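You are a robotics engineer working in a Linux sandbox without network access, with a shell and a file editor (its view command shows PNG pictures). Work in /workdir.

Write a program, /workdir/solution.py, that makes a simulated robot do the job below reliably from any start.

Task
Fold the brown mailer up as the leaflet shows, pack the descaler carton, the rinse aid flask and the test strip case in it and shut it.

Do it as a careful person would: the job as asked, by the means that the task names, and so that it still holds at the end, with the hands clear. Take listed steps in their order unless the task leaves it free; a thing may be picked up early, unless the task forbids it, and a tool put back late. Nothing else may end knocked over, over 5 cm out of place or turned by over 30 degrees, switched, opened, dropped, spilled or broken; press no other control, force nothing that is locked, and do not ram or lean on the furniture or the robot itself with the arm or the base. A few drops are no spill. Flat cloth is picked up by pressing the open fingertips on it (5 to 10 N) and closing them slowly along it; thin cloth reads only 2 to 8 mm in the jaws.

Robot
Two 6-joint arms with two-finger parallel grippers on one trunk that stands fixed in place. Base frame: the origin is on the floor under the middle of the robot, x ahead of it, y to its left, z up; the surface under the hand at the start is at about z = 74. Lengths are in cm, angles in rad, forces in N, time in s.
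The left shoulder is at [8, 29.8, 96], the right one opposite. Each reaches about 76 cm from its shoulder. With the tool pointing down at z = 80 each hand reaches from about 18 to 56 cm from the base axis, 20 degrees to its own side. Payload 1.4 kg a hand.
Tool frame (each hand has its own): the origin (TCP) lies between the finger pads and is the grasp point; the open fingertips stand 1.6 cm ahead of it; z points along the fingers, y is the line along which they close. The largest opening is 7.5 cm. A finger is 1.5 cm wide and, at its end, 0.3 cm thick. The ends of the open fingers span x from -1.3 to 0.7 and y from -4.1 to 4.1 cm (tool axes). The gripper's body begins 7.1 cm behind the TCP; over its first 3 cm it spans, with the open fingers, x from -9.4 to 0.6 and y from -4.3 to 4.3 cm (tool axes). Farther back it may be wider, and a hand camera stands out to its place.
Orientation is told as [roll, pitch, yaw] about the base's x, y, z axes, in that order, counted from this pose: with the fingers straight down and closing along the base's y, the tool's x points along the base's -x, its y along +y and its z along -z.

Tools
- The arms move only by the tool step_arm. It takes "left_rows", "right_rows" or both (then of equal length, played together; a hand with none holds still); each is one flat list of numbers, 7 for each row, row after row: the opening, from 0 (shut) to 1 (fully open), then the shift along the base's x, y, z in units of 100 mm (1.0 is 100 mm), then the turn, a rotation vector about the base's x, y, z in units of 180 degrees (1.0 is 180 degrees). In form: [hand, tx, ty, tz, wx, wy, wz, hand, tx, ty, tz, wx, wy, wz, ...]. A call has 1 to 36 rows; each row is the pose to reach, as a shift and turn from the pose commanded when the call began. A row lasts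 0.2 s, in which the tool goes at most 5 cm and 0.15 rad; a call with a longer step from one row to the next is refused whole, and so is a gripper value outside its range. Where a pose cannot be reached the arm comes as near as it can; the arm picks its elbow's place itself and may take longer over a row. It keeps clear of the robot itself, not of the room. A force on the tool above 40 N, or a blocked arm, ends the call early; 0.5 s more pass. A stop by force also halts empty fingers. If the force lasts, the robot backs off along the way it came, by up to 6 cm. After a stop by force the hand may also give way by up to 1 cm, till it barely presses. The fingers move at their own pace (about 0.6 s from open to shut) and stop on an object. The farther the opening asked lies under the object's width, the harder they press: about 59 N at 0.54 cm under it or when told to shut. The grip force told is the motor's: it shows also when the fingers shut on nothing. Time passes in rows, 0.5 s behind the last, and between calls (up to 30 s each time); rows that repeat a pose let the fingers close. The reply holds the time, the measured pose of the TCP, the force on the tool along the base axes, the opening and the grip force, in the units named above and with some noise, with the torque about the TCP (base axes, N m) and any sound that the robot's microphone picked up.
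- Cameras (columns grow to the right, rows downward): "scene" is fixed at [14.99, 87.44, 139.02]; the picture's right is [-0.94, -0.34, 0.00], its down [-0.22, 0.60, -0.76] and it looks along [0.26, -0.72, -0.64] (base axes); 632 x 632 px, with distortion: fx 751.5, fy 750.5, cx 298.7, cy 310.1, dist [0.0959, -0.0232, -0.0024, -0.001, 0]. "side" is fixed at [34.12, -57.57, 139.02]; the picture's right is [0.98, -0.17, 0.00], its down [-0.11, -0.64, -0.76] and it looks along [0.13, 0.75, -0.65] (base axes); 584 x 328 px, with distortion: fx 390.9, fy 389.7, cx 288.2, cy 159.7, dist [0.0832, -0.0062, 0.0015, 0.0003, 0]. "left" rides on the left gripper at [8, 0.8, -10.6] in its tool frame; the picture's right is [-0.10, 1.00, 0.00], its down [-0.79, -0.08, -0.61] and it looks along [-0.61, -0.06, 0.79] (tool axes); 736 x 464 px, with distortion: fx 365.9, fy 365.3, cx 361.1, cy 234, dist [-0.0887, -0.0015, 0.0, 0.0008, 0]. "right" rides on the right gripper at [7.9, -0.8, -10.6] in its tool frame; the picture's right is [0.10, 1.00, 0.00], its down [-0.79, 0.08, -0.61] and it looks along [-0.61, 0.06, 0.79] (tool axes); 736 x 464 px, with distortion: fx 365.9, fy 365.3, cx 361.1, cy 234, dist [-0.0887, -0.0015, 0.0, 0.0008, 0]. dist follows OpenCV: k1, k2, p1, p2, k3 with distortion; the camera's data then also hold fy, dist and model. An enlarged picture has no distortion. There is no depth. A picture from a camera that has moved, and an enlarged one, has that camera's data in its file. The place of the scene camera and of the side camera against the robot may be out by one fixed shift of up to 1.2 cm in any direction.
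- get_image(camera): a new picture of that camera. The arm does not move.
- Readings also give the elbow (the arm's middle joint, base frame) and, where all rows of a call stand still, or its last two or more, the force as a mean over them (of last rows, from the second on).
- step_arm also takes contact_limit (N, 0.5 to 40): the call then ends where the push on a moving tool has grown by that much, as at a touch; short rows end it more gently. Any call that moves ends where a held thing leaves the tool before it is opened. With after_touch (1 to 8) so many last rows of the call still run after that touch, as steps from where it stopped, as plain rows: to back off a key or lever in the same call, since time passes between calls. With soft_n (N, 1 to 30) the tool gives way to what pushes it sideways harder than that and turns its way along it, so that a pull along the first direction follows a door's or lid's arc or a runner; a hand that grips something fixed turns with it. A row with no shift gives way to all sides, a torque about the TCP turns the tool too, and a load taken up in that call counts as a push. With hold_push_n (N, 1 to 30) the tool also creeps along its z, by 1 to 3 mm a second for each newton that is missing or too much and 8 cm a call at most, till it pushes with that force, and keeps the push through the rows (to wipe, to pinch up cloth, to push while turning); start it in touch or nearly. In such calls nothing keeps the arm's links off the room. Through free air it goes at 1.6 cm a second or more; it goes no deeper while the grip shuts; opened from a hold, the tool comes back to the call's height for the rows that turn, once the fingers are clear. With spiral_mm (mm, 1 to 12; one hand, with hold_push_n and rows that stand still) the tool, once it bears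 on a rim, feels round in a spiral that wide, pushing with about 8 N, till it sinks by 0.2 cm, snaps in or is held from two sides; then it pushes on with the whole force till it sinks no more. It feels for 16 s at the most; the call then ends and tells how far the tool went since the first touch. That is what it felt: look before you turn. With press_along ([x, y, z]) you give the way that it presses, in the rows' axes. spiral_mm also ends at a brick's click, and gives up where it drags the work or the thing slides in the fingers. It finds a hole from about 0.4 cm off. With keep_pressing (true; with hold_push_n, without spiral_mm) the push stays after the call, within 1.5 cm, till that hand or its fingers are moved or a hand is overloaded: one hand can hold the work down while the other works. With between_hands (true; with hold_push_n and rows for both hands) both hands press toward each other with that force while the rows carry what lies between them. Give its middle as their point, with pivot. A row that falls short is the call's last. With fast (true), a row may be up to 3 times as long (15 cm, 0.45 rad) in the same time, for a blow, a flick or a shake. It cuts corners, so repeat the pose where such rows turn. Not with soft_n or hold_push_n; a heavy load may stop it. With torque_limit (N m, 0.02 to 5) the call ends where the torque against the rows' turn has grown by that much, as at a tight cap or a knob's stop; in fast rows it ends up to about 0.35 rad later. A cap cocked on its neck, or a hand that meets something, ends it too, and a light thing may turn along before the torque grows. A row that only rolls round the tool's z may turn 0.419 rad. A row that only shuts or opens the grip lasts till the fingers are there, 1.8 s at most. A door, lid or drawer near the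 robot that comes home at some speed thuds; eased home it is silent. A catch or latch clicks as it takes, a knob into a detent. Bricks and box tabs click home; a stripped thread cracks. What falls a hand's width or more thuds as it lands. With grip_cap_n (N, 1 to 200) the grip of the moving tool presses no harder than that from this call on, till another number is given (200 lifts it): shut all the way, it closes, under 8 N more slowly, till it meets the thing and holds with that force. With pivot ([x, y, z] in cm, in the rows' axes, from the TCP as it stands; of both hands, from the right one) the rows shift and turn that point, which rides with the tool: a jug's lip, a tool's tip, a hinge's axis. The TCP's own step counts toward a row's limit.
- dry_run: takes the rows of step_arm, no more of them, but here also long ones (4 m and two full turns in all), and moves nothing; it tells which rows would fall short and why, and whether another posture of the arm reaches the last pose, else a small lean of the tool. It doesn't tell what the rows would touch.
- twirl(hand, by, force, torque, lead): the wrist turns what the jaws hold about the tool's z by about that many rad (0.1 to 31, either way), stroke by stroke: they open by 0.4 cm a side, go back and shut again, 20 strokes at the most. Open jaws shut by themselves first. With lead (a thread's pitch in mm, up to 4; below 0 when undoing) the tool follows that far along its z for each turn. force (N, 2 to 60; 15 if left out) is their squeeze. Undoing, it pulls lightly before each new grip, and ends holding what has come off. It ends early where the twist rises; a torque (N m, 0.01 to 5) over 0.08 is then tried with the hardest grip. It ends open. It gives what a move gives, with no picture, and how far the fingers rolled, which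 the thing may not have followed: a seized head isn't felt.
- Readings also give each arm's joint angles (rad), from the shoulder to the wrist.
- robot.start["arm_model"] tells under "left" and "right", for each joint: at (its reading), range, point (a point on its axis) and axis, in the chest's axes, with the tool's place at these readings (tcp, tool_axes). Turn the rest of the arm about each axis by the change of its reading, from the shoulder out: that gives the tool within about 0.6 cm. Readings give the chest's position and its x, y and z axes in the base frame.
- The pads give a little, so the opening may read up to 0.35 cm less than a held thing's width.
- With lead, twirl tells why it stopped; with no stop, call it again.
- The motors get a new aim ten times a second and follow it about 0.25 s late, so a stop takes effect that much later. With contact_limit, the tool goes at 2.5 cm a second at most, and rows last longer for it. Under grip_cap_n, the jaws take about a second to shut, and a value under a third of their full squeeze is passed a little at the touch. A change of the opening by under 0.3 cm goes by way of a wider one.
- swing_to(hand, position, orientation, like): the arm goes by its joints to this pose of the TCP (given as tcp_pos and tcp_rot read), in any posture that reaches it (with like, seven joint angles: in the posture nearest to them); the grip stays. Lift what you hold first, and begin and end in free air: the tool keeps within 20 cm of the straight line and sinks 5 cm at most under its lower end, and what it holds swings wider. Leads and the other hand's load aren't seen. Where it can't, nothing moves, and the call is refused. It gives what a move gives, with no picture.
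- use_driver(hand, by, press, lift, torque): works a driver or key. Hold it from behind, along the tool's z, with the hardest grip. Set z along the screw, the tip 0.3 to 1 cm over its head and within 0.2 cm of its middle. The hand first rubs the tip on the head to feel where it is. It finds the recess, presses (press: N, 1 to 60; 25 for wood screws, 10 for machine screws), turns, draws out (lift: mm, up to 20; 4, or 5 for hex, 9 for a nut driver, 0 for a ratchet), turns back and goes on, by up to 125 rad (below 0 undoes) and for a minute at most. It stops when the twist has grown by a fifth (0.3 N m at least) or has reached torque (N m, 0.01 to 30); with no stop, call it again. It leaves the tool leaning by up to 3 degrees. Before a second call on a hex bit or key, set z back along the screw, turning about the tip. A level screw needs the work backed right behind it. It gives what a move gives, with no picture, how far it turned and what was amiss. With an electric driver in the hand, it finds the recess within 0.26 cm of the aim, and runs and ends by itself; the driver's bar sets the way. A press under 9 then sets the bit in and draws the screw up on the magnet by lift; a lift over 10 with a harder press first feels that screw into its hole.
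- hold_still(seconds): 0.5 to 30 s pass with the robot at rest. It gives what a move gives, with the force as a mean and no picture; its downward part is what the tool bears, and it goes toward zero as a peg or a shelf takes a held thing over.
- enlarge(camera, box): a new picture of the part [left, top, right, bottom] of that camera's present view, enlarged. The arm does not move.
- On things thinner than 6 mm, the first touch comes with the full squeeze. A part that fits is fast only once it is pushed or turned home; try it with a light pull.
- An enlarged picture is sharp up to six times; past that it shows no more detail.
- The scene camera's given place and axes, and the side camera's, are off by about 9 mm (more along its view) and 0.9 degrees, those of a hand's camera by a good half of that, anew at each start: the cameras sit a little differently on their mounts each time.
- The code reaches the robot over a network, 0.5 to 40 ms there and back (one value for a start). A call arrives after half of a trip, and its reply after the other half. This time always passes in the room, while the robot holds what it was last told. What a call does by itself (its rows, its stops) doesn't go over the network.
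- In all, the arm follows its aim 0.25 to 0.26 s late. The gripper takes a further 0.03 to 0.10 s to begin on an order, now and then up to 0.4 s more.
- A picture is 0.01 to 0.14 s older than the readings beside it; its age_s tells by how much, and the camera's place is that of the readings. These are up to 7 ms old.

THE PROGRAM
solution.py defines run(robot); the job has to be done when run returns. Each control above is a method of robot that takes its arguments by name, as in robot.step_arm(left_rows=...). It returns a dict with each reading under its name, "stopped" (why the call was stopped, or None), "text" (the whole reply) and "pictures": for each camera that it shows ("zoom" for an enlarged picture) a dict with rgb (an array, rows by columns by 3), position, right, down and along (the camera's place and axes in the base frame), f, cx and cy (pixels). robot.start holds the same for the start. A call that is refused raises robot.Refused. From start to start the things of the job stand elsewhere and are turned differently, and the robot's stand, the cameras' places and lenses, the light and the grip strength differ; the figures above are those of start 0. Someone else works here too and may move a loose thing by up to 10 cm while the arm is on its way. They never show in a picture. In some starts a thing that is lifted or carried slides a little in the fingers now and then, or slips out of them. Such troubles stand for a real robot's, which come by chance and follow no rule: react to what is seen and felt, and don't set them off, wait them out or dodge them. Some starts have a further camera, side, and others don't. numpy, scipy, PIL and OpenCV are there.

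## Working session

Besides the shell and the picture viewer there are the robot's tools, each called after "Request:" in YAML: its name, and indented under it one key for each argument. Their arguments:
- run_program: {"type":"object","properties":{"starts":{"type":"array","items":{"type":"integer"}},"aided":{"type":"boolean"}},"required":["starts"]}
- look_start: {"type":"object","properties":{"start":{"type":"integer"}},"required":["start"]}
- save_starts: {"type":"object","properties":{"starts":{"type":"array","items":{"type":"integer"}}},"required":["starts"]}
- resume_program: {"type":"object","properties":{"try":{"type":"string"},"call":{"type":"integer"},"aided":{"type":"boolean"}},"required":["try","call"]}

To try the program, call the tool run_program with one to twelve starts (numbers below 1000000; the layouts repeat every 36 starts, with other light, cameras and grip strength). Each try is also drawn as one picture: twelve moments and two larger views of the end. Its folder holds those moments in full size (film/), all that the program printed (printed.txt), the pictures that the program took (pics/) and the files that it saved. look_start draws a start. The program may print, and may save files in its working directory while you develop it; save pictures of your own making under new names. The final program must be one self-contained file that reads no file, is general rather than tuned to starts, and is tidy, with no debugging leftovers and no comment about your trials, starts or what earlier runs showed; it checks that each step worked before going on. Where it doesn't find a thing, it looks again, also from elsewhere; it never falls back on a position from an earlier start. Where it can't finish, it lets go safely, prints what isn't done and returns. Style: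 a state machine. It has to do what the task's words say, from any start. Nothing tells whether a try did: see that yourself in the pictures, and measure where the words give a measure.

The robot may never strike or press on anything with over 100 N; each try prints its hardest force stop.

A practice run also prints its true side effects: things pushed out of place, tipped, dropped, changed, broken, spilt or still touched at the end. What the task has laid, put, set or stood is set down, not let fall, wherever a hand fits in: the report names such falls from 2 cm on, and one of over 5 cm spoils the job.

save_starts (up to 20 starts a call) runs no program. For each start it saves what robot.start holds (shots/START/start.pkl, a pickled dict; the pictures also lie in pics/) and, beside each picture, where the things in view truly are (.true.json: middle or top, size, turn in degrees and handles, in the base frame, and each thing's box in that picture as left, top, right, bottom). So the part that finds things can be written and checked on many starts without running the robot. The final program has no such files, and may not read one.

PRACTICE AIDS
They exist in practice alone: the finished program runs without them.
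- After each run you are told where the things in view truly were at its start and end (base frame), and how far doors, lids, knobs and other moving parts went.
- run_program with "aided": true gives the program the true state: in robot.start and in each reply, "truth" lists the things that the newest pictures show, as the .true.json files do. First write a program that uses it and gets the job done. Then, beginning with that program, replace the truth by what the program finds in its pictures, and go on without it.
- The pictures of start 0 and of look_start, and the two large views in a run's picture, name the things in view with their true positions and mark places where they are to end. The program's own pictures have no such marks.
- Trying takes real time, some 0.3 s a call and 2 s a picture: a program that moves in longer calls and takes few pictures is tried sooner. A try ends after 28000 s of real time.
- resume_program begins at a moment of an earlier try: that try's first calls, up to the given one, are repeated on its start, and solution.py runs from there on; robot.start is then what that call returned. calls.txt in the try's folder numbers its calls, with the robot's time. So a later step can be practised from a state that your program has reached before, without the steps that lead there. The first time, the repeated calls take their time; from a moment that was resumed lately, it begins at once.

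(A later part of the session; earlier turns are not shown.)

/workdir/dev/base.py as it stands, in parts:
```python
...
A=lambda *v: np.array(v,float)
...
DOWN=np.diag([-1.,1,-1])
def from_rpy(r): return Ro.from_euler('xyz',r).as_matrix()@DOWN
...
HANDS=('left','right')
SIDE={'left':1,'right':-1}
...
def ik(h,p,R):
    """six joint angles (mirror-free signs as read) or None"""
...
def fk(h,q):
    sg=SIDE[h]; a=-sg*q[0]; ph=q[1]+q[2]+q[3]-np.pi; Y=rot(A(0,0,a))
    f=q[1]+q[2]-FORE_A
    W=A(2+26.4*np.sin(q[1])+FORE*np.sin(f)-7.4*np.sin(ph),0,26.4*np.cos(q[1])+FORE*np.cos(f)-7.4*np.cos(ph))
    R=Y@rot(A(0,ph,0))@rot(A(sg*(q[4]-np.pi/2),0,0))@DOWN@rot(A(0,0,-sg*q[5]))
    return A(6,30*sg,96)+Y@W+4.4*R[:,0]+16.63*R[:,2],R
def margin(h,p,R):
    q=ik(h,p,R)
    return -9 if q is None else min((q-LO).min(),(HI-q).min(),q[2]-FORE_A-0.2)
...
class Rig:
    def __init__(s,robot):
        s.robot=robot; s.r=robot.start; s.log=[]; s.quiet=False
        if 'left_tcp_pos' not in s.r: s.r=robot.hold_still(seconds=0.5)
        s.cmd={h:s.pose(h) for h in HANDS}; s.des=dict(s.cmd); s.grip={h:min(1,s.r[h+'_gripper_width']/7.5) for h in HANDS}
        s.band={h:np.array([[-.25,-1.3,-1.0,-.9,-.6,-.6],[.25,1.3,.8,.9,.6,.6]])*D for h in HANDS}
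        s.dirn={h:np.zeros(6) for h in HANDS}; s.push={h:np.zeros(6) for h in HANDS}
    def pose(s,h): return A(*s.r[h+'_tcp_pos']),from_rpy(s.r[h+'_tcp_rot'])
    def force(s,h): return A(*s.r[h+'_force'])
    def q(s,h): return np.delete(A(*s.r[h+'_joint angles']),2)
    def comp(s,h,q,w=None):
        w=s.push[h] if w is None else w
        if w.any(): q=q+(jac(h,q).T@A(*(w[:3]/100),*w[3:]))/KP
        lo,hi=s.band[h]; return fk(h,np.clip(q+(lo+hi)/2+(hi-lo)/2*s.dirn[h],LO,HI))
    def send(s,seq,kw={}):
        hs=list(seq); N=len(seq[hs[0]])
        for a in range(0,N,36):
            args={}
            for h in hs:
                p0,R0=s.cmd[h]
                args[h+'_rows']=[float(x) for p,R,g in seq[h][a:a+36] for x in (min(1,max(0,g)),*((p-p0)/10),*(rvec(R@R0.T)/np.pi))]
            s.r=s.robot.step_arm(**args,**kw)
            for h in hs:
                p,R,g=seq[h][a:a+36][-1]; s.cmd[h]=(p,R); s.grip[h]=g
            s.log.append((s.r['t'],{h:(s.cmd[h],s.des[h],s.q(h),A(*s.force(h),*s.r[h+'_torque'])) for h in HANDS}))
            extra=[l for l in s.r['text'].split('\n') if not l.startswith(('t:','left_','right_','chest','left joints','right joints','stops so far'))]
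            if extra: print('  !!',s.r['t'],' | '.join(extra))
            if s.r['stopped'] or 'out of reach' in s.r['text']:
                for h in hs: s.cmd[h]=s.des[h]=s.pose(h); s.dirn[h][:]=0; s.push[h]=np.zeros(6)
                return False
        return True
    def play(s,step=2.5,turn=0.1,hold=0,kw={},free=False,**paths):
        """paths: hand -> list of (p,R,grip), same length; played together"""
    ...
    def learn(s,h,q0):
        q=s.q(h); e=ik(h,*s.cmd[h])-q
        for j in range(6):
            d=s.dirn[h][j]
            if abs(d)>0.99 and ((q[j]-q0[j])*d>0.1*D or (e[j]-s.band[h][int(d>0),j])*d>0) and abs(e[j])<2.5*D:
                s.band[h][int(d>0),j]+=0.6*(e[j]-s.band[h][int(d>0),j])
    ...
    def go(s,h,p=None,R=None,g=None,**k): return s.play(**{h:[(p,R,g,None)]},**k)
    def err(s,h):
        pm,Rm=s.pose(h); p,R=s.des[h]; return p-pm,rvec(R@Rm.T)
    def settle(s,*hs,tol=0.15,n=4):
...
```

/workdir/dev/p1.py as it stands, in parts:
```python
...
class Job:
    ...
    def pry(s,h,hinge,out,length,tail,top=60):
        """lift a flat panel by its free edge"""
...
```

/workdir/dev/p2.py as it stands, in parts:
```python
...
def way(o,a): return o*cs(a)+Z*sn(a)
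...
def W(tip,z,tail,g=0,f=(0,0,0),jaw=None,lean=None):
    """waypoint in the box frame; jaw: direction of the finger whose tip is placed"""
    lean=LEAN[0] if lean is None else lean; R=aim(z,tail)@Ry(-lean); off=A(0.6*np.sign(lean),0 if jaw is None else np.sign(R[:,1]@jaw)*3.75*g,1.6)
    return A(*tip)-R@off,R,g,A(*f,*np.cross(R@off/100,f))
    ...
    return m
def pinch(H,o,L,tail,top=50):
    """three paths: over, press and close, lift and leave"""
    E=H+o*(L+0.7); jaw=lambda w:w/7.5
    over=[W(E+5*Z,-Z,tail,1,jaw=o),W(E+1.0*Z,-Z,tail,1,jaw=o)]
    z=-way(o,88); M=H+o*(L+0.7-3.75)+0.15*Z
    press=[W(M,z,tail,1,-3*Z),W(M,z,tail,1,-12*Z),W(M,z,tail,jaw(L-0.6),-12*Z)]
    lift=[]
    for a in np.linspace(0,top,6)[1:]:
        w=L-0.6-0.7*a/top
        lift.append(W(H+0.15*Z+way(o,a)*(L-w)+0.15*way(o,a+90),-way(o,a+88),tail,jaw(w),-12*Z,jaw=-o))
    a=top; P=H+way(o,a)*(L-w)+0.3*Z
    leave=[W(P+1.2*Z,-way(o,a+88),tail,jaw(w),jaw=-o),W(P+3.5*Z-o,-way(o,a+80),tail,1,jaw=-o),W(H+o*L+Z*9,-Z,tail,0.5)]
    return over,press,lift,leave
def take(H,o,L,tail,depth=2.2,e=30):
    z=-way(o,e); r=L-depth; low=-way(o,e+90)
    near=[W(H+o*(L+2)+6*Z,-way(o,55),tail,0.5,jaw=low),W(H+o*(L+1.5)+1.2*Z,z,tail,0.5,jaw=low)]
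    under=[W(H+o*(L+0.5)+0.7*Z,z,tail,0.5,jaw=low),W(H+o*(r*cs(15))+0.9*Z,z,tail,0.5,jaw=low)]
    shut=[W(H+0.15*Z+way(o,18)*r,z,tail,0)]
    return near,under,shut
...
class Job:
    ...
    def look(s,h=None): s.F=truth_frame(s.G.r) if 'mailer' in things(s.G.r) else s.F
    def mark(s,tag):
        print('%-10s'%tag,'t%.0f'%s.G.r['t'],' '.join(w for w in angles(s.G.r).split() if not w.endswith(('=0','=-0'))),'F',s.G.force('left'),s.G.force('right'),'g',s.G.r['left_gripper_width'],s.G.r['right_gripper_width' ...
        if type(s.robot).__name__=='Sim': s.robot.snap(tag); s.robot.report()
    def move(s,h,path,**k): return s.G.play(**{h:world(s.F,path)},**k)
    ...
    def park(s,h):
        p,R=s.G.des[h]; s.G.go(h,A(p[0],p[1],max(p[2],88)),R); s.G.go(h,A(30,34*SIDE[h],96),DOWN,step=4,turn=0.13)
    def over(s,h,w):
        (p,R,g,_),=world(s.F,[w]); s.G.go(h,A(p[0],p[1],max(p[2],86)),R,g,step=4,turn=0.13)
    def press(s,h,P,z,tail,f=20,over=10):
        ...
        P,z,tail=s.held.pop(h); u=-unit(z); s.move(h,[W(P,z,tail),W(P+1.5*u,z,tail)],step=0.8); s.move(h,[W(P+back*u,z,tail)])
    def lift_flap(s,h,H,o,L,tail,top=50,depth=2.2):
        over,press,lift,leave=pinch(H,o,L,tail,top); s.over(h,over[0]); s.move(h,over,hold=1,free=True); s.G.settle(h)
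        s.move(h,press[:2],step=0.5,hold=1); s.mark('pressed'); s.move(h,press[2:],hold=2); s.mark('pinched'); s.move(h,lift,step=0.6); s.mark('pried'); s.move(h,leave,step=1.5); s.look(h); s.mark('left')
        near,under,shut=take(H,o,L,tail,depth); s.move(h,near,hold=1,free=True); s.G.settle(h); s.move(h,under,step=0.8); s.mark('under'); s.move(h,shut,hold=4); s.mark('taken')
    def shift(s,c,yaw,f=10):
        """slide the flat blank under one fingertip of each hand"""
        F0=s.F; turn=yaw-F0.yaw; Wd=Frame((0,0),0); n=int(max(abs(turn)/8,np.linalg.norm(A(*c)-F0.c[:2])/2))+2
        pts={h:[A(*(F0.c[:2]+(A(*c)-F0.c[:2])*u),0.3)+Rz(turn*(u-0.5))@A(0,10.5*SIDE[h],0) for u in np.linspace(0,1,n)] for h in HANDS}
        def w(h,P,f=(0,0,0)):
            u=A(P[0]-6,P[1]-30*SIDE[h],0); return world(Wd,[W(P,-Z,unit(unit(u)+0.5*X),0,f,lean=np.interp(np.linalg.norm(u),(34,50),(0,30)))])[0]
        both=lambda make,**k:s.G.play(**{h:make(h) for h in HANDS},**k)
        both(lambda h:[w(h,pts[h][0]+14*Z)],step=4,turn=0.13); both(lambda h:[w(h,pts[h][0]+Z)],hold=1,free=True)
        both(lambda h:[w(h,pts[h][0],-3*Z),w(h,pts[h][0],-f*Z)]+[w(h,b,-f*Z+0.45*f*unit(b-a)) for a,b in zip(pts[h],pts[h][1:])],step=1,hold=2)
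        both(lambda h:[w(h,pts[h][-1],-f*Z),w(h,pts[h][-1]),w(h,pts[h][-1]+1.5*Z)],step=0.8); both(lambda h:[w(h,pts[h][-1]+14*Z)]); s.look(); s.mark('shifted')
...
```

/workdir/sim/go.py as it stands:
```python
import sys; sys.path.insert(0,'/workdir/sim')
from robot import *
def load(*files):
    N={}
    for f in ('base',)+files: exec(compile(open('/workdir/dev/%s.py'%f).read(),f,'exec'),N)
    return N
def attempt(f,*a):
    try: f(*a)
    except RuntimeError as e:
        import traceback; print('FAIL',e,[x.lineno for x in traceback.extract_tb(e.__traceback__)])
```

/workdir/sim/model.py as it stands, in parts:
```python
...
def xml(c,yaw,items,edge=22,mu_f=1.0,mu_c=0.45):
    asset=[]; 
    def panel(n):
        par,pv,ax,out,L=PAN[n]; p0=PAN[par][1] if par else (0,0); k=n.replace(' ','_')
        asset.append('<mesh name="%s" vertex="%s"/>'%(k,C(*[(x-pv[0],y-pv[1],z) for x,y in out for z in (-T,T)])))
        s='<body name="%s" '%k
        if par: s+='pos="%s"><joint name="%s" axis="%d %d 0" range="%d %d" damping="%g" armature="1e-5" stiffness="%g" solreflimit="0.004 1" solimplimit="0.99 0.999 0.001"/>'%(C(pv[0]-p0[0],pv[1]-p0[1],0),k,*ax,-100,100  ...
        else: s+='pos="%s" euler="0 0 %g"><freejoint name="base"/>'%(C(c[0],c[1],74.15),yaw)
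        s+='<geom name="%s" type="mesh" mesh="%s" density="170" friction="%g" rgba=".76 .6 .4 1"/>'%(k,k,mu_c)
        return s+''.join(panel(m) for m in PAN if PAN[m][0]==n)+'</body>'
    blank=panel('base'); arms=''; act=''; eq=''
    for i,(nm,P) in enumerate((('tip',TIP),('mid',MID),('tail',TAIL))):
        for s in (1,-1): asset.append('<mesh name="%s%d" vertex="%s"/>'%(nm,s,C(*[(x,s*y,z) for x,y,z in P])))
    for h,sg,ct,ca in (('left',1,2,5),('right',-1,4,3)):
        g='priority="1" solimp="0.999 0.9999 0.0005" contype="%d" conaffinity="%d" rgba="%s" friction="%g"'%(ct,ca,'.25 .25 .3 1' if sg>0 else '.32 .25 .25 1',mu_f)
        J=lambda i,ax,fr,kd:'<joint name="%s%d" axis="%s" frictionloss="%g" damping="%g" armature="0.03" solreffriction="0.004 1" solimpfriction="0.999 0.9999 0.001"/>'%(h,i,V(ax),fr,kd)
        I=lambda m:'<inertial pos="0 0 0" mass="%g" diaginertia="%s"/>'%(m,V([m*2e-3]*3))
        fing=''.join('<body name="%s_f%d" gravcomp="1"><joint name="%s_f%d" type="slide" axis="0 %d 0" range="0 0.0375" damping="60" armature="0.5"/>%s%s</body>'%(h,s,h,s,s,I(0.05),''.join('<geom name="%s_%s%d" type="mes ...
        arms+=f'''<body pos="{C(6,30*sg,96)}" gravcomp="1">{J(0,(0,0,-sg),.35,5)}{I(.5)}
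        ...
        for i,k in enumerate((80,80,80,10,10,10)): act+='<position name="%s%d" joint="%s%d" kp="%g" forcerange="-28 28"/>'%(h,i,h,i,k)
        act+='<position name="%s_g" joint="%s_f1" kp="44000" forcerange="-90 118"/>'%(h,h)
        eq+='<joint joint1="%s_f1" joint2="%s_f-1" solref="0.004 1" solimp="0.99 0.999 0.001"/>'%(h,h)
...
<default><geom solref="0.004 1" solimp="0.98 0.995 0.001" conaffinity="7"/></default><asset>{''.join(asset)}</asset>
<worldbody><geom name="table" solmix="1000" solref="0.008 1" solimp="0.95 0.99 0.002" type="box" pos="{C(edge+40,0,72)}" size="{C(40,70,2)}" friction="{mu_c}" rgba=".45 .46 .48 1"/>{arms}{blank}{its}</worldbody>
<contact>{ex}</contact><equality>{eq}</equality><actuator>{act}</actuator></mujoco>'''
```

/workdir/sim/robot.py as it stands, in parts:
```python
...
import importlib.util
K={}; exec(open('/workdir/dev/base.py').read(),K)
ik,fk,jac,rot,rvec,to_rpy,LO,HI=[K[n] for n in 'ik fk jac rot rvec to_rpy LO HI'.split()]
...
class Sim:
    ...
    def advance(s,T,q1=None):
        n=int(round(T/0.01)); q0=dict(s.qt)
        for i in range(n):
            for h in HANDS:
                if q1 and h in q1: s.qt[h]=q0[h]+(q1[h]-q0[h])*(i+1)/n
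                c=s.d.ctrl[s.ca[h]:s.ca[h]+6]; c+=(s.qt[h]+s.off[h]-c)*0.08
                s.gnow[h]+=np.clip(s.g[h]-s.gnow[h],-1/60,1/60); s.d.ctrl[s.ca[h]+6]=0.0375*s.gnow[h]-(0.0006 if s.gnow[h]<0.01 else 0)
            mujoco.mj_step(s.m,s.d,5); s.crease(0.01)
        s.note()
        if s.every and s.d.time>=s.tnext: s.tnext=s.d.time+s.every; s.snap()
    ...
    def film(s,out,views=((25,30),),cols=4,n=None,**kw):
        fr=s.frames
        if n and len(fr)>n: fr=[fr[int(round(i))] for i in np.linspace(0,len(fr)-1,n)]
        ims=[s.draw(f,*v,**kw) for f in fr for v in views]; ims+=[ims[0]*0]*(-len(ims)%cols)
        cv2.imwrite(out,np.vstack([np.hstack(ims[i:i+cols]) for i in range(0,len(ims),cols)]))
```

View /workdir/view/a.png

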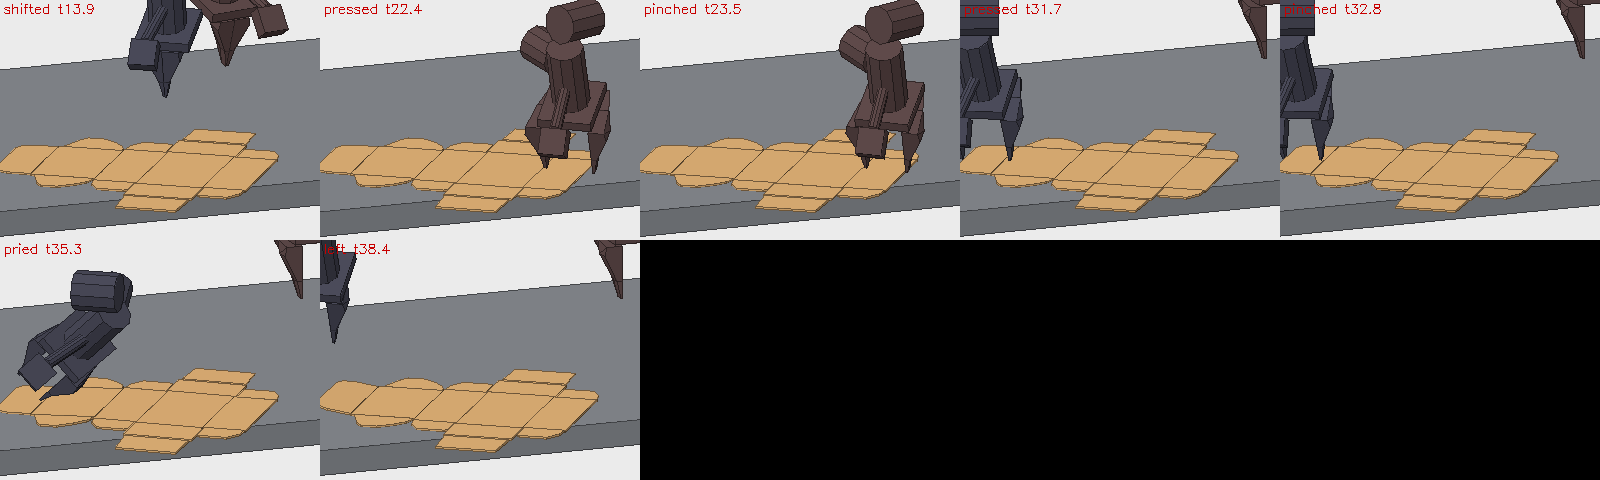

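```bash
cd /workdir; cat > sim/t2.py <<'E'
from go import *
N=load('p2'); globals().update({k:v for k,v in N.items() if k[0]!='_'})
LEAN[0]=28
r=Sim((41,-11),3,edge=29,err=0,seed=1); s=Job(r); s.park('left')
attempt(s.front,'right'); s.G.go('right',A(34,-30,96),DOWN)
attempt(s.back,'left')
r.film('view/a.png',views=((-75,15),),cols=5,span=50,W=320,H=240,at=(0,6,8))
E
time sim/run sim/t2.py
```

```text
pressed    t7 [41.0, -11.0, 74.2] y3 t0 F [-1.5 -1.8  5.7] [ 0.3  0.3 20.7] g 7.5 7.49
pinched    t8 [41.1, -11.1, 74.1] y3 t0 F [-1.5 -1.8  5.7] [ 0.3 -0.3 20.6] g 7.5 6.31
pried      t10 [41.1, -11.0, 74.1] y3 t0 F [-1.5 -1.8  5.7] [ -8.2 -11.4  14.3] g 7.5 5.58
left       t13 [41.1, -11.0, 74.2] y3 t0 F [-1.6 -1.8  5.7] [11.4  3.7 -0.7] g 7.5 3.75
under      t18 [41.1, -11.0, 74.2] y3 t0 F [-1.6 -1.7  5.6] [ 8.9 -4.9 -6.8] g 7.5 3.75
taken      t20 [41.1, -11.0, 74.2] y3 t0 F [-1.6 -1.7  5.6] [-8.8  5.1  6.9] g 7.5 -0.07
over       t25 [41.1, -11.0, 74.2] y3 t0 F [-1.7 -1.7  5.5] [ -8.7 -13.2   3.6] g 7.5 -0.07
front      t43 [41.1, -11.0, 74.2] y3 t0 F [-1.8 -1.7  5.3] [-0.3  1.2 -6.2] g 7.5 3.0
pressed    t50 [41.1, -11.1, 74.2] y3 t0 F [ 0.8 -0.7 21.6] [-6.7  1.4 -5.1] g 7.5 3.0
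pinched    t51 [41.2, -11.3, 74.2] y3 t0 L=-1 F [ 0.3 -0.5 21. ] [-6.7  1.4 -5.1] g 5.63 3.0
pried      t54 [41.3, -11.4, 74.2] y3 t0 F [-8.1 13.1 14.2] [-6.7  1.4 -5.1] g 4.9 3.0
left       t57 [41.3, -11.4, 74.2] y3 t0 F [10.  -6.3 -0.8] [-6.6  1.4 -5. ] g 3.75 3.0
under      t62 [41.3, -11.4, 74.2] y3 t0 F [4.5 3.8 8. ] [-6.5  1.3 -5. ] g 3.75 3.0
taken      t64 [41.3, -11.4, 74.2] y3 t0 F [-5.  -0.7 10.8] [-6.5  1.3 -4.9] g -0.07 3.0
raised     t74 [41.4, -11.2, 74.1] y3 t0 F [-9.6 10.7 -5.7] [-3.7 -3.9 31. ] g -0.07 -0.09
lowered    t81 [41.6, -11.1, 74.1] y3 t0 F [-4.6 -0.1  9.6] [-3.5 -3.4 30. ] g -0.07 -0.09
cranked    t95 [41.7, -11.0, 74.1] y3 t0 FW=1 F [-10.3  14.3  -3.5] [ 0.1 -1.3 27.4] g -0.07 -0.08
tuck       t110 [42.0, -10.9, 74.1] y3 t0 F [-14.1  24.7  -4.1] [ 0.2 -1.2 26.2] g -0.07 -0.08
back       t118 [42.0, -10.9, 74.2] y3 t0 F [-15.5  21.9 -13.4] [ 0.2  1.6 -6.6] g 3.0 -0.07
real	0m11.383s
user	0m11.337s
sys	0m0.036s
```

View /workdir/view/a.png

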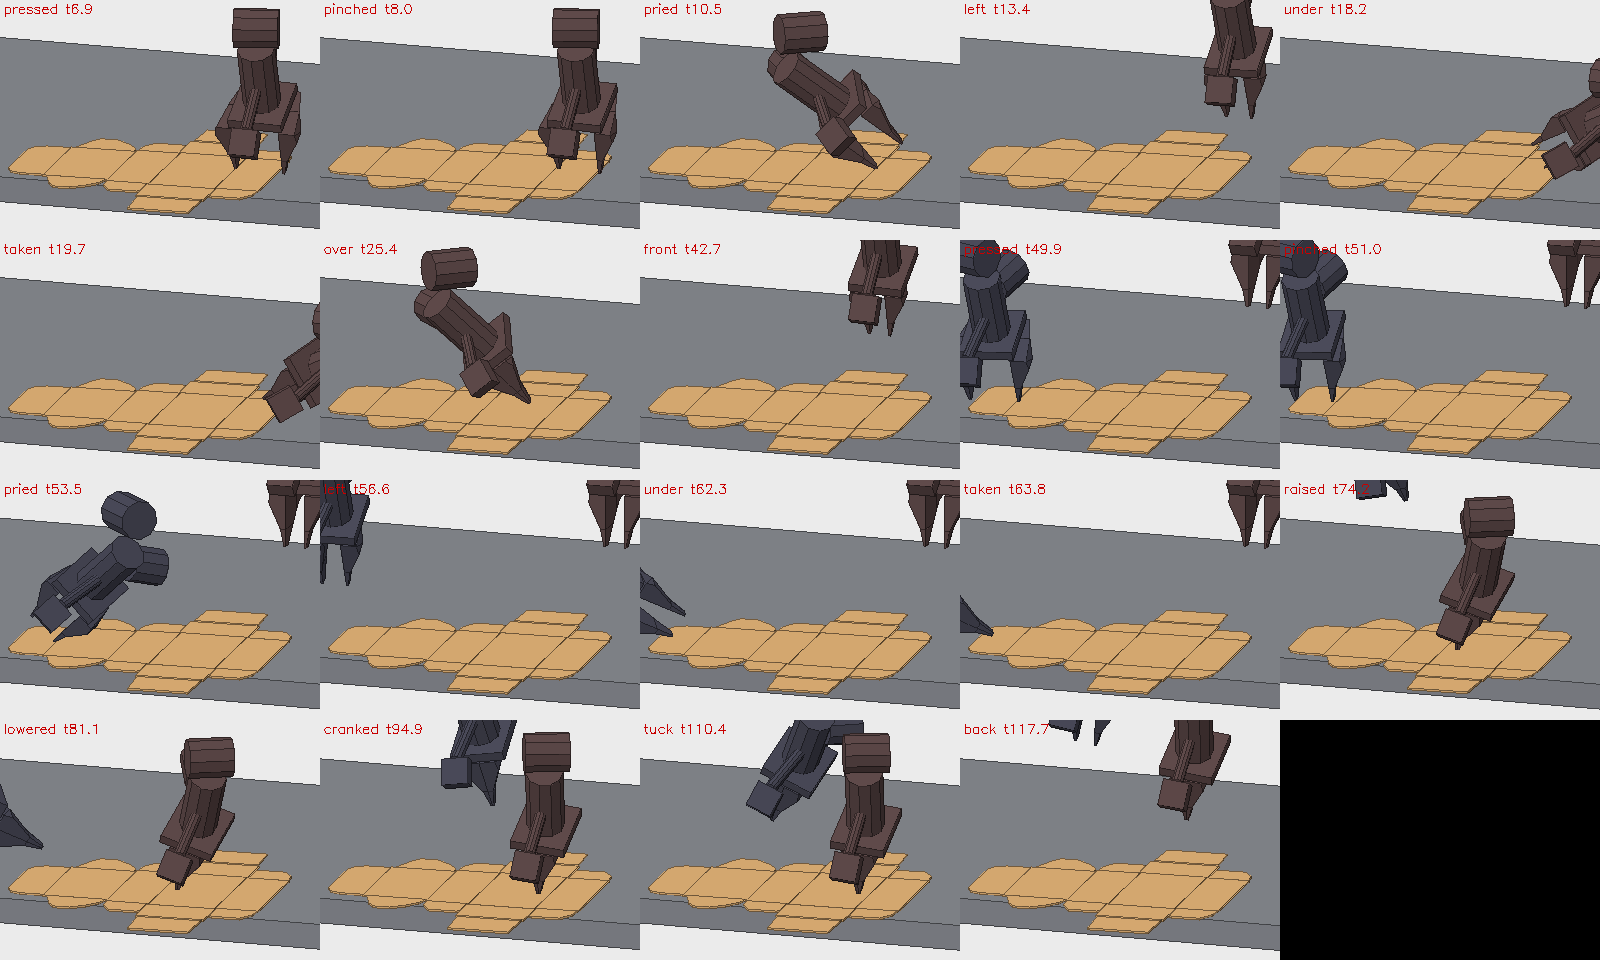

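```bash
cd /workdir; sed -i 's|<geom name="table" solmix="1000" solref="0.008 1" solimp="0.95 0.99 0.002" type="box"|<geom name="table" type="box"|' sim/model.py
sim/run - <<'E'
s=open('dev/base.py').read()
s=s.replace("""        s.cmd={h:s.pose(h) for h in HANDS}; s.des=dict(s.cmd);""","""        s.off={h:np.zeros(6) for h in HANDS}; s.cap={h:200 for h in HANDS}
        s.cmd={h:s.read(h) for h in HANDS}; s.des=dict(s.cmd);""")
s=s.replace("""    def pose(s,h): return A(*s.r[h+'_tcp_pos']),from_rpy(s.r[h+'_tcp_rot'])""","""    def read(s,h): return A(*s.r[h+'_tcp_pos']),from_rpy(s.r[h+'_tcp_rot'])
    def pose(s,h): return fk(h,s.q(h))""")
s=s.replace("""    def q(s,h): return np.delete(A(*s.r[h+'_joint angles']),2)""","""    def q(s,h): return np.delete(A(*s.r[h+'_joint angles']),2)+s.off[h]""")
s=s.replace("return fk(h,np.clip(q+(lo+hi)/2","return fk(h,np.clip(q-s.off[h]+(lo+hi)/2")
s=s.replace("for h in hs: s.cmd[h]=s.des[h]=s.pose(h);","for h in hs: s.cmd[h]=s.read(h); s.des[h]=s.pose(h);")
s=s.replace("q=s.q(h); e=ik(h,*s.cmd[h])-q","q=s.q(h); e=ik(h,*s.cmd[h])+s.off[h]-q")
s=s.replace("    def err(s,h):","""    def travel(s,h,p,R,g=None,**k):
        q0=ik(h,*s.des[h]); q1=ik(h,p,R)
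        if margin(h,p,R)<0: raise RuntimeError('out of reach %s %s %s'%(h,p,q1))
        n=int(max(np.abs(q1-q0).max()/0.11,np.linalg.norm(p-s.des[h][0])/3.5))+1
        return s.play(**{h:[(*fk(h,q0+(q1-q0)*i/n),g) for i in range(1,n+1)]},step=4.4,turn=0.135,**k)
    def err(s,h):""")
open('dev/base.py','w').write(s)
s=open('dev/p2.py').read()
a=s.index("def pinch("); b=s.index("def take(")
s=s[:a]+'''def pinch(H,o,L,tail,top=50,N=15):
    """over, press, lift, leave; the inner finger's tip is the pivot"""
    a0=L+0.7-7.5; P=H+o*a0+0.3*Z; g=(L-a0)/7.5
    def w(a,g,up=0,f=0,edge=0):
        p,R,g,F=W(P+up*Z,-way(o,a+90),tail,g,-f*Z,jaw=-o); F[3:]+=np.cross(o*0.07,-edge*Z); return p,R,g,F
    over=[w(-2,1,5),w(-2,1,0.9)]
    press=[w(-2,1,0,3),w(-2.3,1,0,N,2)]
    close=[w(-2.3,g,0,N,2)]
    lift=[]
    for a in np.linspace(0,top,6)[1:]:
        d=way(o,a)*L-o*a0; lift.append(w(np.arctan2(d@Z,d@o)/D,np.linalg.norm(d)/7.5,0,N,-a/20))
    a=np.arctan2(d@Z,d@o)/D
    leave=[w(a,1,0.2,2),w(a,1,2),w(a-10,1,5),W(H+o*L+Z*9,-Z,tail,0.5)]
    return over,press,close,lift,leave
def squeezed(path,by): return [(p,R,max(0,g-by/7.5),w) for p,R,g,w in path]
'''+s[b:]
a=s.index("    def lift_flap("); b=s.index("    def shift(")
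s=s[:a]+'''    def pry(s,h,H,o,L,tail,top=50,cap=9,N=15,by=1.0):
        over,press,close,lift,leave=pinch(H,o,L,tail,top,N); s.over(h,over[0]); s.move(h,over,hold=1,free=True); s.G.settle(h)
        s.move(h,press,step=0.5,hold=1); s.mark('pressed'); s.move(h,squeezed(close,by),hold=5,kw=dict(grip_cap_n=cap)); s.mark('pinched')
        s.move(h,squeezed(lift[:2],by),step=0.6); s.mark('prying'); s.move(h,squeezed(lift[2:],by),step=0.6); s.mark('pried'); s.move(h,leave,step=1.5,kw=dict(grip_cap_n=200)); s.look(h); s.mark('left')
    def lift_flap(s,h,H,o,L,tail,top=50,depth=2.2):
        s.pry(h,H,o,L,tail,top)
        near,under,shut=take(H,o,L,tail,depth); s.move(h,near,hold=1,free=True); s.G.settle(h); s.move(h,under,step=0.8); s.mark('under'); s.move(h,shut,hold=4); s.mark('taken')
'''+s[b:]
s=s.replace("s.G.go(h,A(p[0],p[1],max(p[2],86)),R,g,step=4,turn=0.13)","s.G.travel(h,A(p[0],p[1],max(p[2],86)),R,g)").replace("s.G.go(h,A(30,34*SIDE[h],96),DOWN,step=4,turn=0.13)","s.G.travel(h,A(30,34*SIDE[h],96),DOWN)")
s=s.replace("'g',s.G.r['left_gripper_width'],s.G.r['right_gripper_width'])","'g',*[s.G.r[h+'_gripper_'+k] for h in HANDS for k in('width','force')])")
open('dev/p2.py','w').write(s)
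E
sim/run sim/t2.py
```

```text
pressed    t8 [41.0, -11.0, 74.2] y3 t0 F [-1.5 -1.8  5.7] [ 0.6 -0.5 24.2] g 7.5 0 7.49 0
pinched    t9 [41.0, -11.1, 74.2] y3 t0 F [-1.5 -1.8  5.7] [-6.8 -4.9 22.9] g 7.5 0 6.52 9.0
prying     t11 [41.0, -11.0, 74.2] y3 t0 F [-1.5 -1.8  5.7] [-10.4  -6.7  19.8] g 7.5 0.0 5.78 0
pried      t13 [41.0, -11.0, 74.2] y3 t0 F [-1.5 -1.8  5.7] [ -8.5 -11.2  19. ] g 7.5 0 5.79 0
left       t16 [41.0, -11.0, 74.2] y3 t0 FW=2 F [-1.6 -1.7  5.6] [11.4  3.8 -0.7] g 7.5 0 3.75 0.0
under      t21 [40.8, -9.2, 74.2] y4 t0 FW=2 F [-1.6 -1.7  5.6] [ 8.9 -4.9 -6.8] g 7.5 0 3.75 0.0
taken      t23 [40.8, -9.2, 74.2] y4 t0 FW=2 F [-1.6 -1.7  5.5] [-8.7  5.1  6.9] g 7.5 0 -0.07 5.2
over       t28 [40.8, -9.2, 74.2] y4 t0 FW=2 F [-1.7 -1.7  5.5] [ -8.6 -13.2   3.6] g 7.5 0 -0.07 5.2
front      t46 [40.8, -9.2, 74.2] y4 t0 FW=2 F [-1.8 -1.7  5.3] [-0.2  1.3 -6.2] g 7.5 0 3.0 0
pressed    t53 [40.9, -9.3, 74.2] y4 t0 FW=2 F [ 0.7 -0.5 24.9] [-7.6  1.4 -5. ] g 7.49 0 3.0 0.0
pinched    t55 [40.8, -9.2, 74.2] y4 t0 FW=2 F [-7.6  6.4 24. ] [-7.6  1.4 -5. ] g 6.37 9.0 3.0 0.0
prying     t57 [40.8, -9.4, 74.2] y4 t0 FW=2 F [-8.6  8.2 19.5] [-7.5  1.4 -5. ] g 5.75 0 3.0 0.0
pried      t58 [40.8, -9.4, 74.2] y4 t0 FW=2 F [-7.5 12.3 18.2] [-7.5  1.4 -5. ] g 5.57 0 3.0 0.0
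left       t62 [40.8, -9.4, 74.2] y4 t0 FW=2 F [10.1 -5.9 -0.9] [-7.4  1.3 -4.9] g 3.75 0.0 3.0 0.0
under      t67 [40.8, -9.4, 74.2] y4 t0 FW=2 F [4.3 4.6 8.4] [-7.4  1.3 -4.9] g 3.75 0 3.0 0.0
taken      t68 [40.8, -9.4, 74.2] y4 t0 FW=2 F [-5.1 -0.9 11.3] [-7.3  1.3 -4.9] g -0.07 5.2 3.0 0.0
raised     t79 [40.8, -9.3, 74.1] y4 t0 FW=2 F [-9.2  9.9 -5.4] [-5.9 -5.8 32.9] g -0.07 5.2 -0.09 3.7
lowered    t86 [40.8, -9.3, 74.1] y3 t0 FW=2 F [-4.2 -0.4 10. ] [-6.2 -5.9 34. ] g -0.07 5.2 -0.09 3.8
cranked    t100 [41.0, -9.3, 74.1] y4 t0 FW=2 F [-9.4 12.9 -3. ] [-1.7 -1.8 30.2] g -0.07 5.2 -0.07 5.0
tuck       t116 [41.2, -9.1, 74.1] y4 t0 FW=2 F [-11.   19.3  -2.6] [-3.6 -2.  32.4] g -0.07 5.2 -0.07 5.2
back       t123 [41.4, -9.1, 74.2] y4 t0 FW=2 F [-12.2  17.2 -10.1] [ 0.   1.5 -6.5] g 3.0 0.0 -0.07 5.2
```

View /workdir/view/a.png

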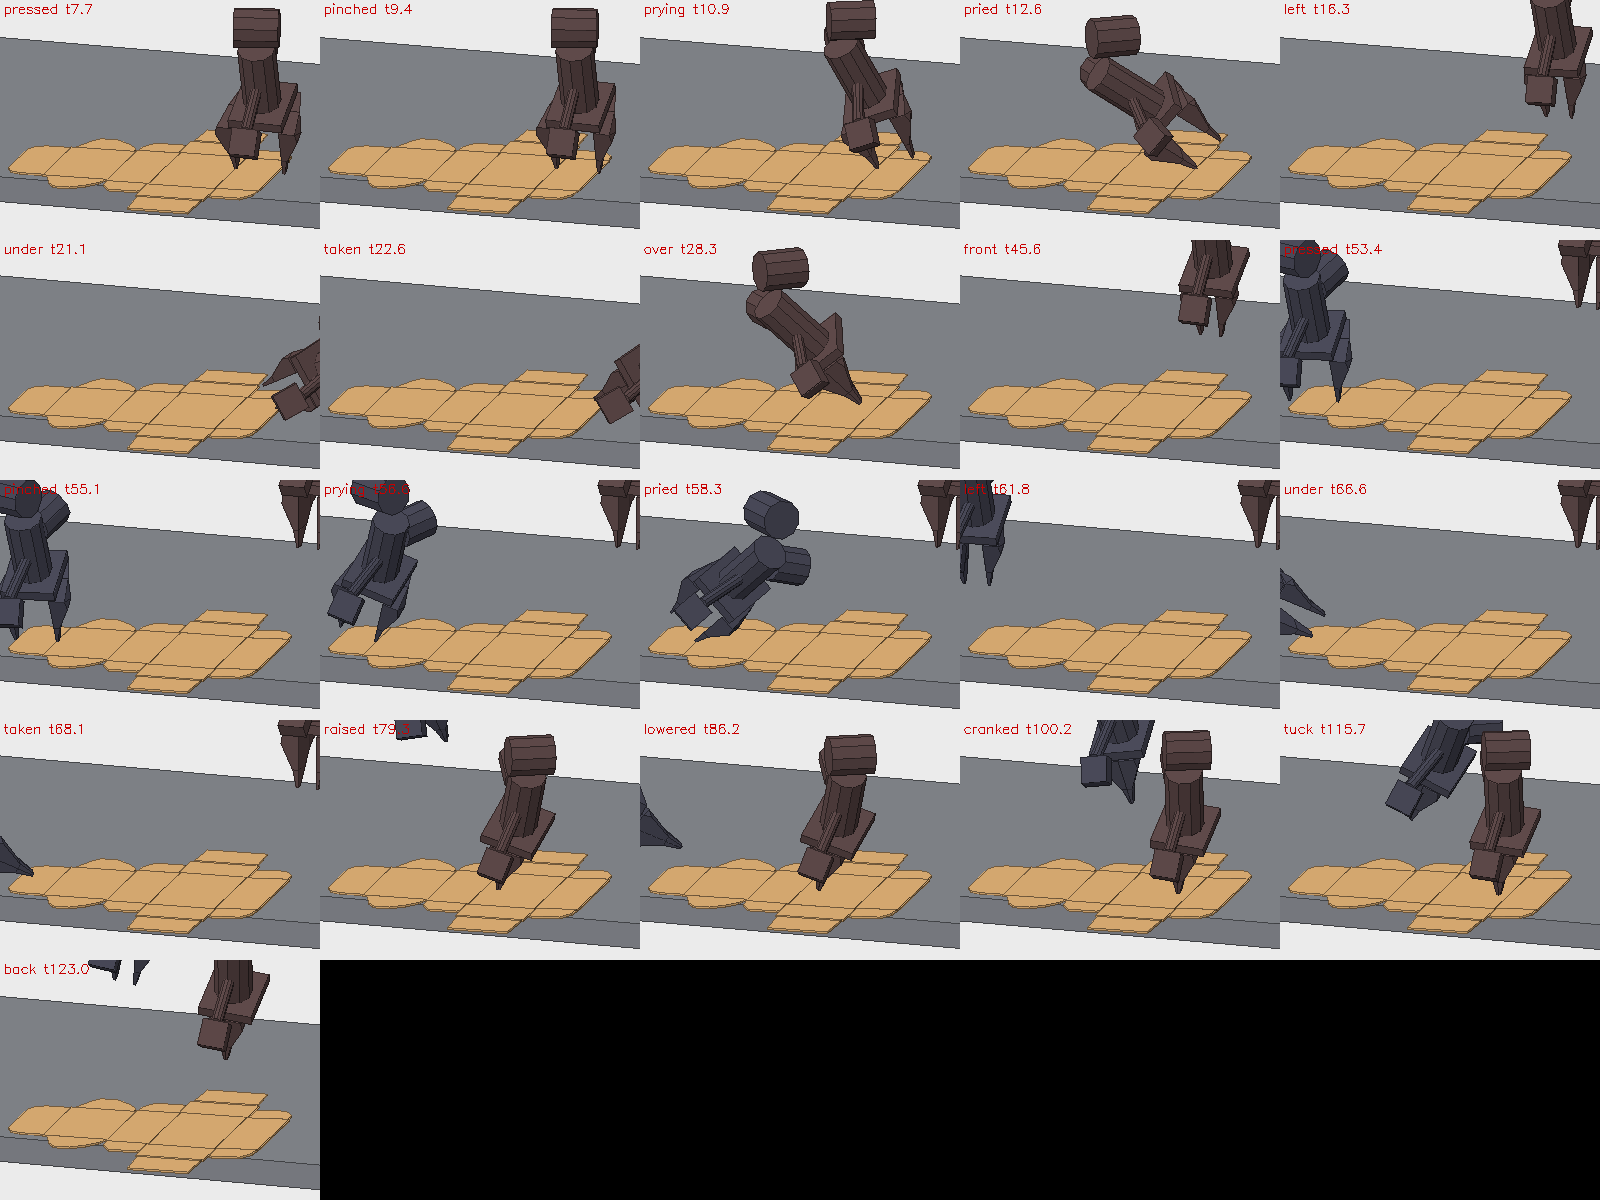

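```bash
cd /workdir; cat > sim/t3.py <<'E'
from go import *
N=load('p2'); globals().update({k:v for k,v in N.items() if k[0]!='_'})
LEAN[0]=float(sys.argv[1])
r=Sim((41,-14),3,edge=29,err=0,seed=1); s=Job(r); s.park('left')
def note():
    f=np.zeros(6); out=[]
    if not 7.4<r.d.time<10.8: return
    for i,c in enumerate(r.d.contact):
        a,b=r.m.geom(c.geom1).name,r.m.geom(c.geom2).name; mujoco.mj_contactForce(r.m,r.d,i,f)
        if f[0]>0.3 and 'tip' in a+b: out.append('%s/%s y%.2f z%.2f n%s F%s'%(a[-5:],b[-5:],c.pos[1]*100+14,c.pos[2]*100-74,c.frame[:3],(c.frame.reshape(3,3).T@f[:3]).round(1)))
    print('%.1f'%r.d.time,'FW%.1f'%(r.d.joint('front_wall').qpos[0]/D),' ; '.join(out))
r.note=note
attempt(s.pry,'right',A(3,-5.39,0),-Y,6.91,X)
E
sim/run sim/t3.py 28 | cut -c1-400
```

```text
7.7 FW0.1 table/tip-1 y-13.27 z-0.00 n[-0.  0.  1.] F[-3.7  1.2 10. ] ; _tip1/_wall y-5.50 z0.30 n[-0. -0. -1.] F[  1.1   1.7 -19.4]
pressed    t8 [41.0, -14.0, 74.2] y3 t0 F [-1.5 -1.8  5.7] [ 0.3 -0.4 24.4] g 7.5 0.0 7.49 0
7.9 FW0.2 _tip1/_wall y-5.74 z0.30 n[-0. -0. -1.] F[  1.6  -8.2 -15.8] ; tip-1/_wall y-12.26 z0.02 n[-0.05  1.   -0.  ] F[-0.2  9.2 -2.9]
8.1 FW0.2 _tip1/_wall y-5.74 z0.30 n[-0. -0. -1.] F[  2.   -7.5 -19.2] ; tip-1/_wall y-12.26 z0.01 n[-0.05  1.   -0.  ] F[-1.2  9.5  1.4]
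8.3 FW0.2 _tip1/_wall y-5.74 z0.30 n[-0. -0. -1.] F[  2.6  -7.6 -18.6] ; tip-1/_wall y-12.25 z0.01 n[-0.05  1.   -0.  ] F[-1.1  9.5 -1.2]
8.5 FW0.2 _tip1/_wall y-5.74 z0.30 n[-0. -0. -1.] F[  2.6  -7.2 -21.3] ; tip-1/_wall y-12.25 z0.01 n[-0.05  1.   -0.  ] F[-1.2  9.7  1.5]
8.7 FW0.2 _tip1/_wall y-5.74 z0.30 n[-0. -0. -1.] F[  2.2  -7.5 -19.6] ; tip-1/_wall y-12.25 z0.02 n[-0.05  1.   -0.  ] F[-1.2  9.4  1.4]
8.9 FW0.2 _tip1/_wall y-5.74 z0.30 n[-0. -0. -1.] F[  2.4  -7.5 -20.2] ; tip-1/_wall y-12.25 z0.02 n[-0.05  1.   -0.  ] F[-1.2  9.4  1.4]
9.4 FW0.2 _tip1/_wall y-5.75 z0.30 n[-0. -0. -1.] F[  2.3  -7.3 -20.4] ; tip-1/_wall y-12.25 z0.02 n[-0.05  1.   -0.  ] F[-1.1  9.6  1.5]
pinched    t9 [41.0, -14.1, 74.2] y3 t0 F [-1.5 -1.8  5.7] [-5.4 -4.1 23.3] g 7.5 0 6.51 9.0
9.6 FW0.6 _tip1/_wall y-5.74 z0.30 n[ 0.   -0.01 -1.  ] F[  4.9  -6.1 -29.3] ; tip-1/_wall y-12.24 z0.07 n[-0.05  1.   -0.01] F[-0.2 10.6  2.1]
9.8 FW4.0 _tip1/_wall y-5.73 z0.33 n[ 0.   -0.07 -1.  ] F[  2.6  -7.4 -25.4] ; tip-1/_wall y-12.23 z0.49 n[-0.05  1.   -0.07] F[ 1.  11.2  1.6]
10.0 FW7.3 _tip1/_wall y-5.75 z0.36 n[ 0.01 -0.13 -0.99] F[  0.4  -8.9 -18.8] ; tip-1/_wall y-12.17 z1.02 n[-0.05  0.99 -0.13] F[ 1.3 11.3  0.7]
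10.2 FW1.5 _tip1/_wall y-5.55 z0.31 n[-0.   -0.02 -1.  ] F[  4.1  17.8 -44.8]
10.4 FW0.2 _tip1/_wall y-5.54 z0.30 n[-0. -0. -1.] F[  1.6   1.2 -17.7]
prying     t11 [41.0, -14.0, 74.2] y3 t0 F [-1.5 -1.8  5.7] [-10.6  -5.7  20.1] g 7.5 0 5.79 0
pried      t13 [41.0, -14.0, 74.2] y3 t0 F [-1.5 -1.8  5.7] [ -8.3 -10.   19.2] g 7.5 0 5.79 0
left       t16 [41.0, -14.1, 74.2] y3 t0 FW=3 F [-1.6 -1.7  5.6] [11.7  2.7 -0.7] g 7.5 0 3.75 0.0
```

```bash
cd /workdir; sed -i 's|priority="1" solimp="0.999 0.9999 0.0005" contype|priority="1" solimp="0.97 0.998 0.0004" contype|; s|kp="44000" forcerange="-90 118"|kp="80000" forcerange="-90 118"|' sim/model.py; sed -i 's|0.0375\*s.gnow\[h\]-(0.0006 if s.gnow\[h\]<0.01 else 0)|max(0.0004,0.0375*s.gnow[h])|' sim/robot.py; sim/run sim/t2.py
```

```text
pressed    t8 [41.0, -11.0, 74.2] y3 t0 F [-1.5 -1.8  5.7] [ 0.2 -0.2 24. ] g 7.5 0.0 7.5 0.2
pinched    t9 [41.0, -11.2, 74.2] y3 t0 F [-1.5 -1.8  5.7] [-6.9 -4.9 22.7] g 7.5 0 6.31 9.0
prying     t11 [41.1, -11.2, 74.2] y3 t0 FW=22 F [-1.5 -1.8  5.7] [-10.5  -7.8  20.7] g 7.5 0.0 6.08 9.0
pried      t13 [41.1, -11.1, 74.3] y3 t1 BW=-2 FW=1 TF=1 F [-1.5 -1.8  5.7] [ -7.4 -12.4  18.2] g 7.5 0.0 5.81 0
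left       t16 [41.1, -11.1, 74.2] y3 t0 FW=10 F [-1.6 -1.7  5.6] [11.4  3.8 -0.7] g 7.5 0 3.75 0.0
under      t21 [41.1, -10.2, 74.2] y4 t0 FW=12 F [-1.6 -1.7  5.6] [ 8.8 -5.  -7. ] g 7.5 0.0 3.75 0.1
taken      t23 [41.1, -10.7, 74.2] y6 t0 FW=28 F [-1.6 -1.7  5.5] [-7.4  2.8  7.3] g 7.5 0 0.17 14.4
over       t28 [41.8, -9.6, 74.2] y3 t0 FW=131 LFE=-5 RFE=-5 F [-1.7 -1.7  5.5] [ -8.5 -11.1  10.2] g 7.5 0 0.23 27.1
   hits: right_mid1/front_wall t26-27 11.9N; right_mid-1/front_wall t26-27 28.1N
front      t46 [41.1, -11.2, 74.2] y3 t0 FW=77 F [-1.8 -1.7  5.3] [-0.2  1.2 -6.2] g 7.5 0 3.0 0
   hits: right_mid1/front_wall t35-43 7.2N; right_mid-1/front_wall t35-43 7.6N
pressed    t53 [41.1, -11.2, 74.2] y3 t0 FW=77 F [ 0.1 -0.5 23.4] [-6.7  1.4 -5.1] g 7.5 0 3.0 0
pinched    t55 [41.1, -11.2, 74.2] y3 t0 FW=77 F [-8.3  7.3 23.2] [-6.7  1.4 -5.1] g 6.21 9.0 3.0 0.0
prying     t56 [41.1, -11.2, 74.2] y3 t0 FW=77 TF=21 F [-8.1  9.3 19. ] [-6.7  1.4 -5.1] g 5.9 9.0 3.0 0
pried      t58 [41.1, -11.2, 74.2] y3 t0 FW=77 TF=48 F [-7.5 14.4 18.4] [-6.6  1.4 -5.1] g 5.68 9.0 3.0 0
left       t62 [41.1, -11.2, 74.2] y3 t0 FW=77 TF=23 F [ 9.9 -6.4 -0.8] [-6.6  1.3 -5. ] g 3.75 0.0 3.0 0
under      t67 [41.1, -11.2, 74.2] y3 t0 FW=77 TF=23 F [4.5 3.9 8.1] [-6.5  1.3 -4.9] g 3.75 0 3.0 0
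taken      t69 [41.4, -11.0, 74.3] y4 t0 FW=78 TF=28 F [-4.5  0.7 10. ] [-6.5  1.3 -4.9] g 0.18 23.2 3.0 0
raised     t80 [41.9, -10.9, 74.1] y1 t0 BW=57 FW=77 L=20 TF=5 F [-9.3 10.7 -8.5] [-3.4 -3.5 31.2] g 0.26 35.4 0.07 0
lowered    t87 [41.7, -11.4, 74.1] y4 t0 FW=77 L=1 TF=55 F [-7.   5.1 11.5] [-4.5 -4.6 33.5] g 0.16 15.5 0.07 0
cranked    t101 [41.8, -13.6, 74.2] y3 t0 BW=20 FW=77 L=73 TF=60 F [-8.8 14.5 -1.5] [-0.  -1.3 26.9] g 0.08 0 0.08 0
   hits: right_plate/front_wall t93-93 0.1N
tuck       t116 [41.7, -13.7, 74.1] y3 t0 BW=11 FW=77 L=36 TF=33 F [-13.3  23.5  -3.8] [ 0.1 -1.2 24.5] g 0.08 0.0 0.08 0
back       t124 [41.7, -13.7, 74.2] y3 t0 BW=11 FW=77 L=36 TF=33 F [-14.8  20.9 -12.7] [ 0.2  1.6 -6.6] g 3.0 0.0 0.08 0
```

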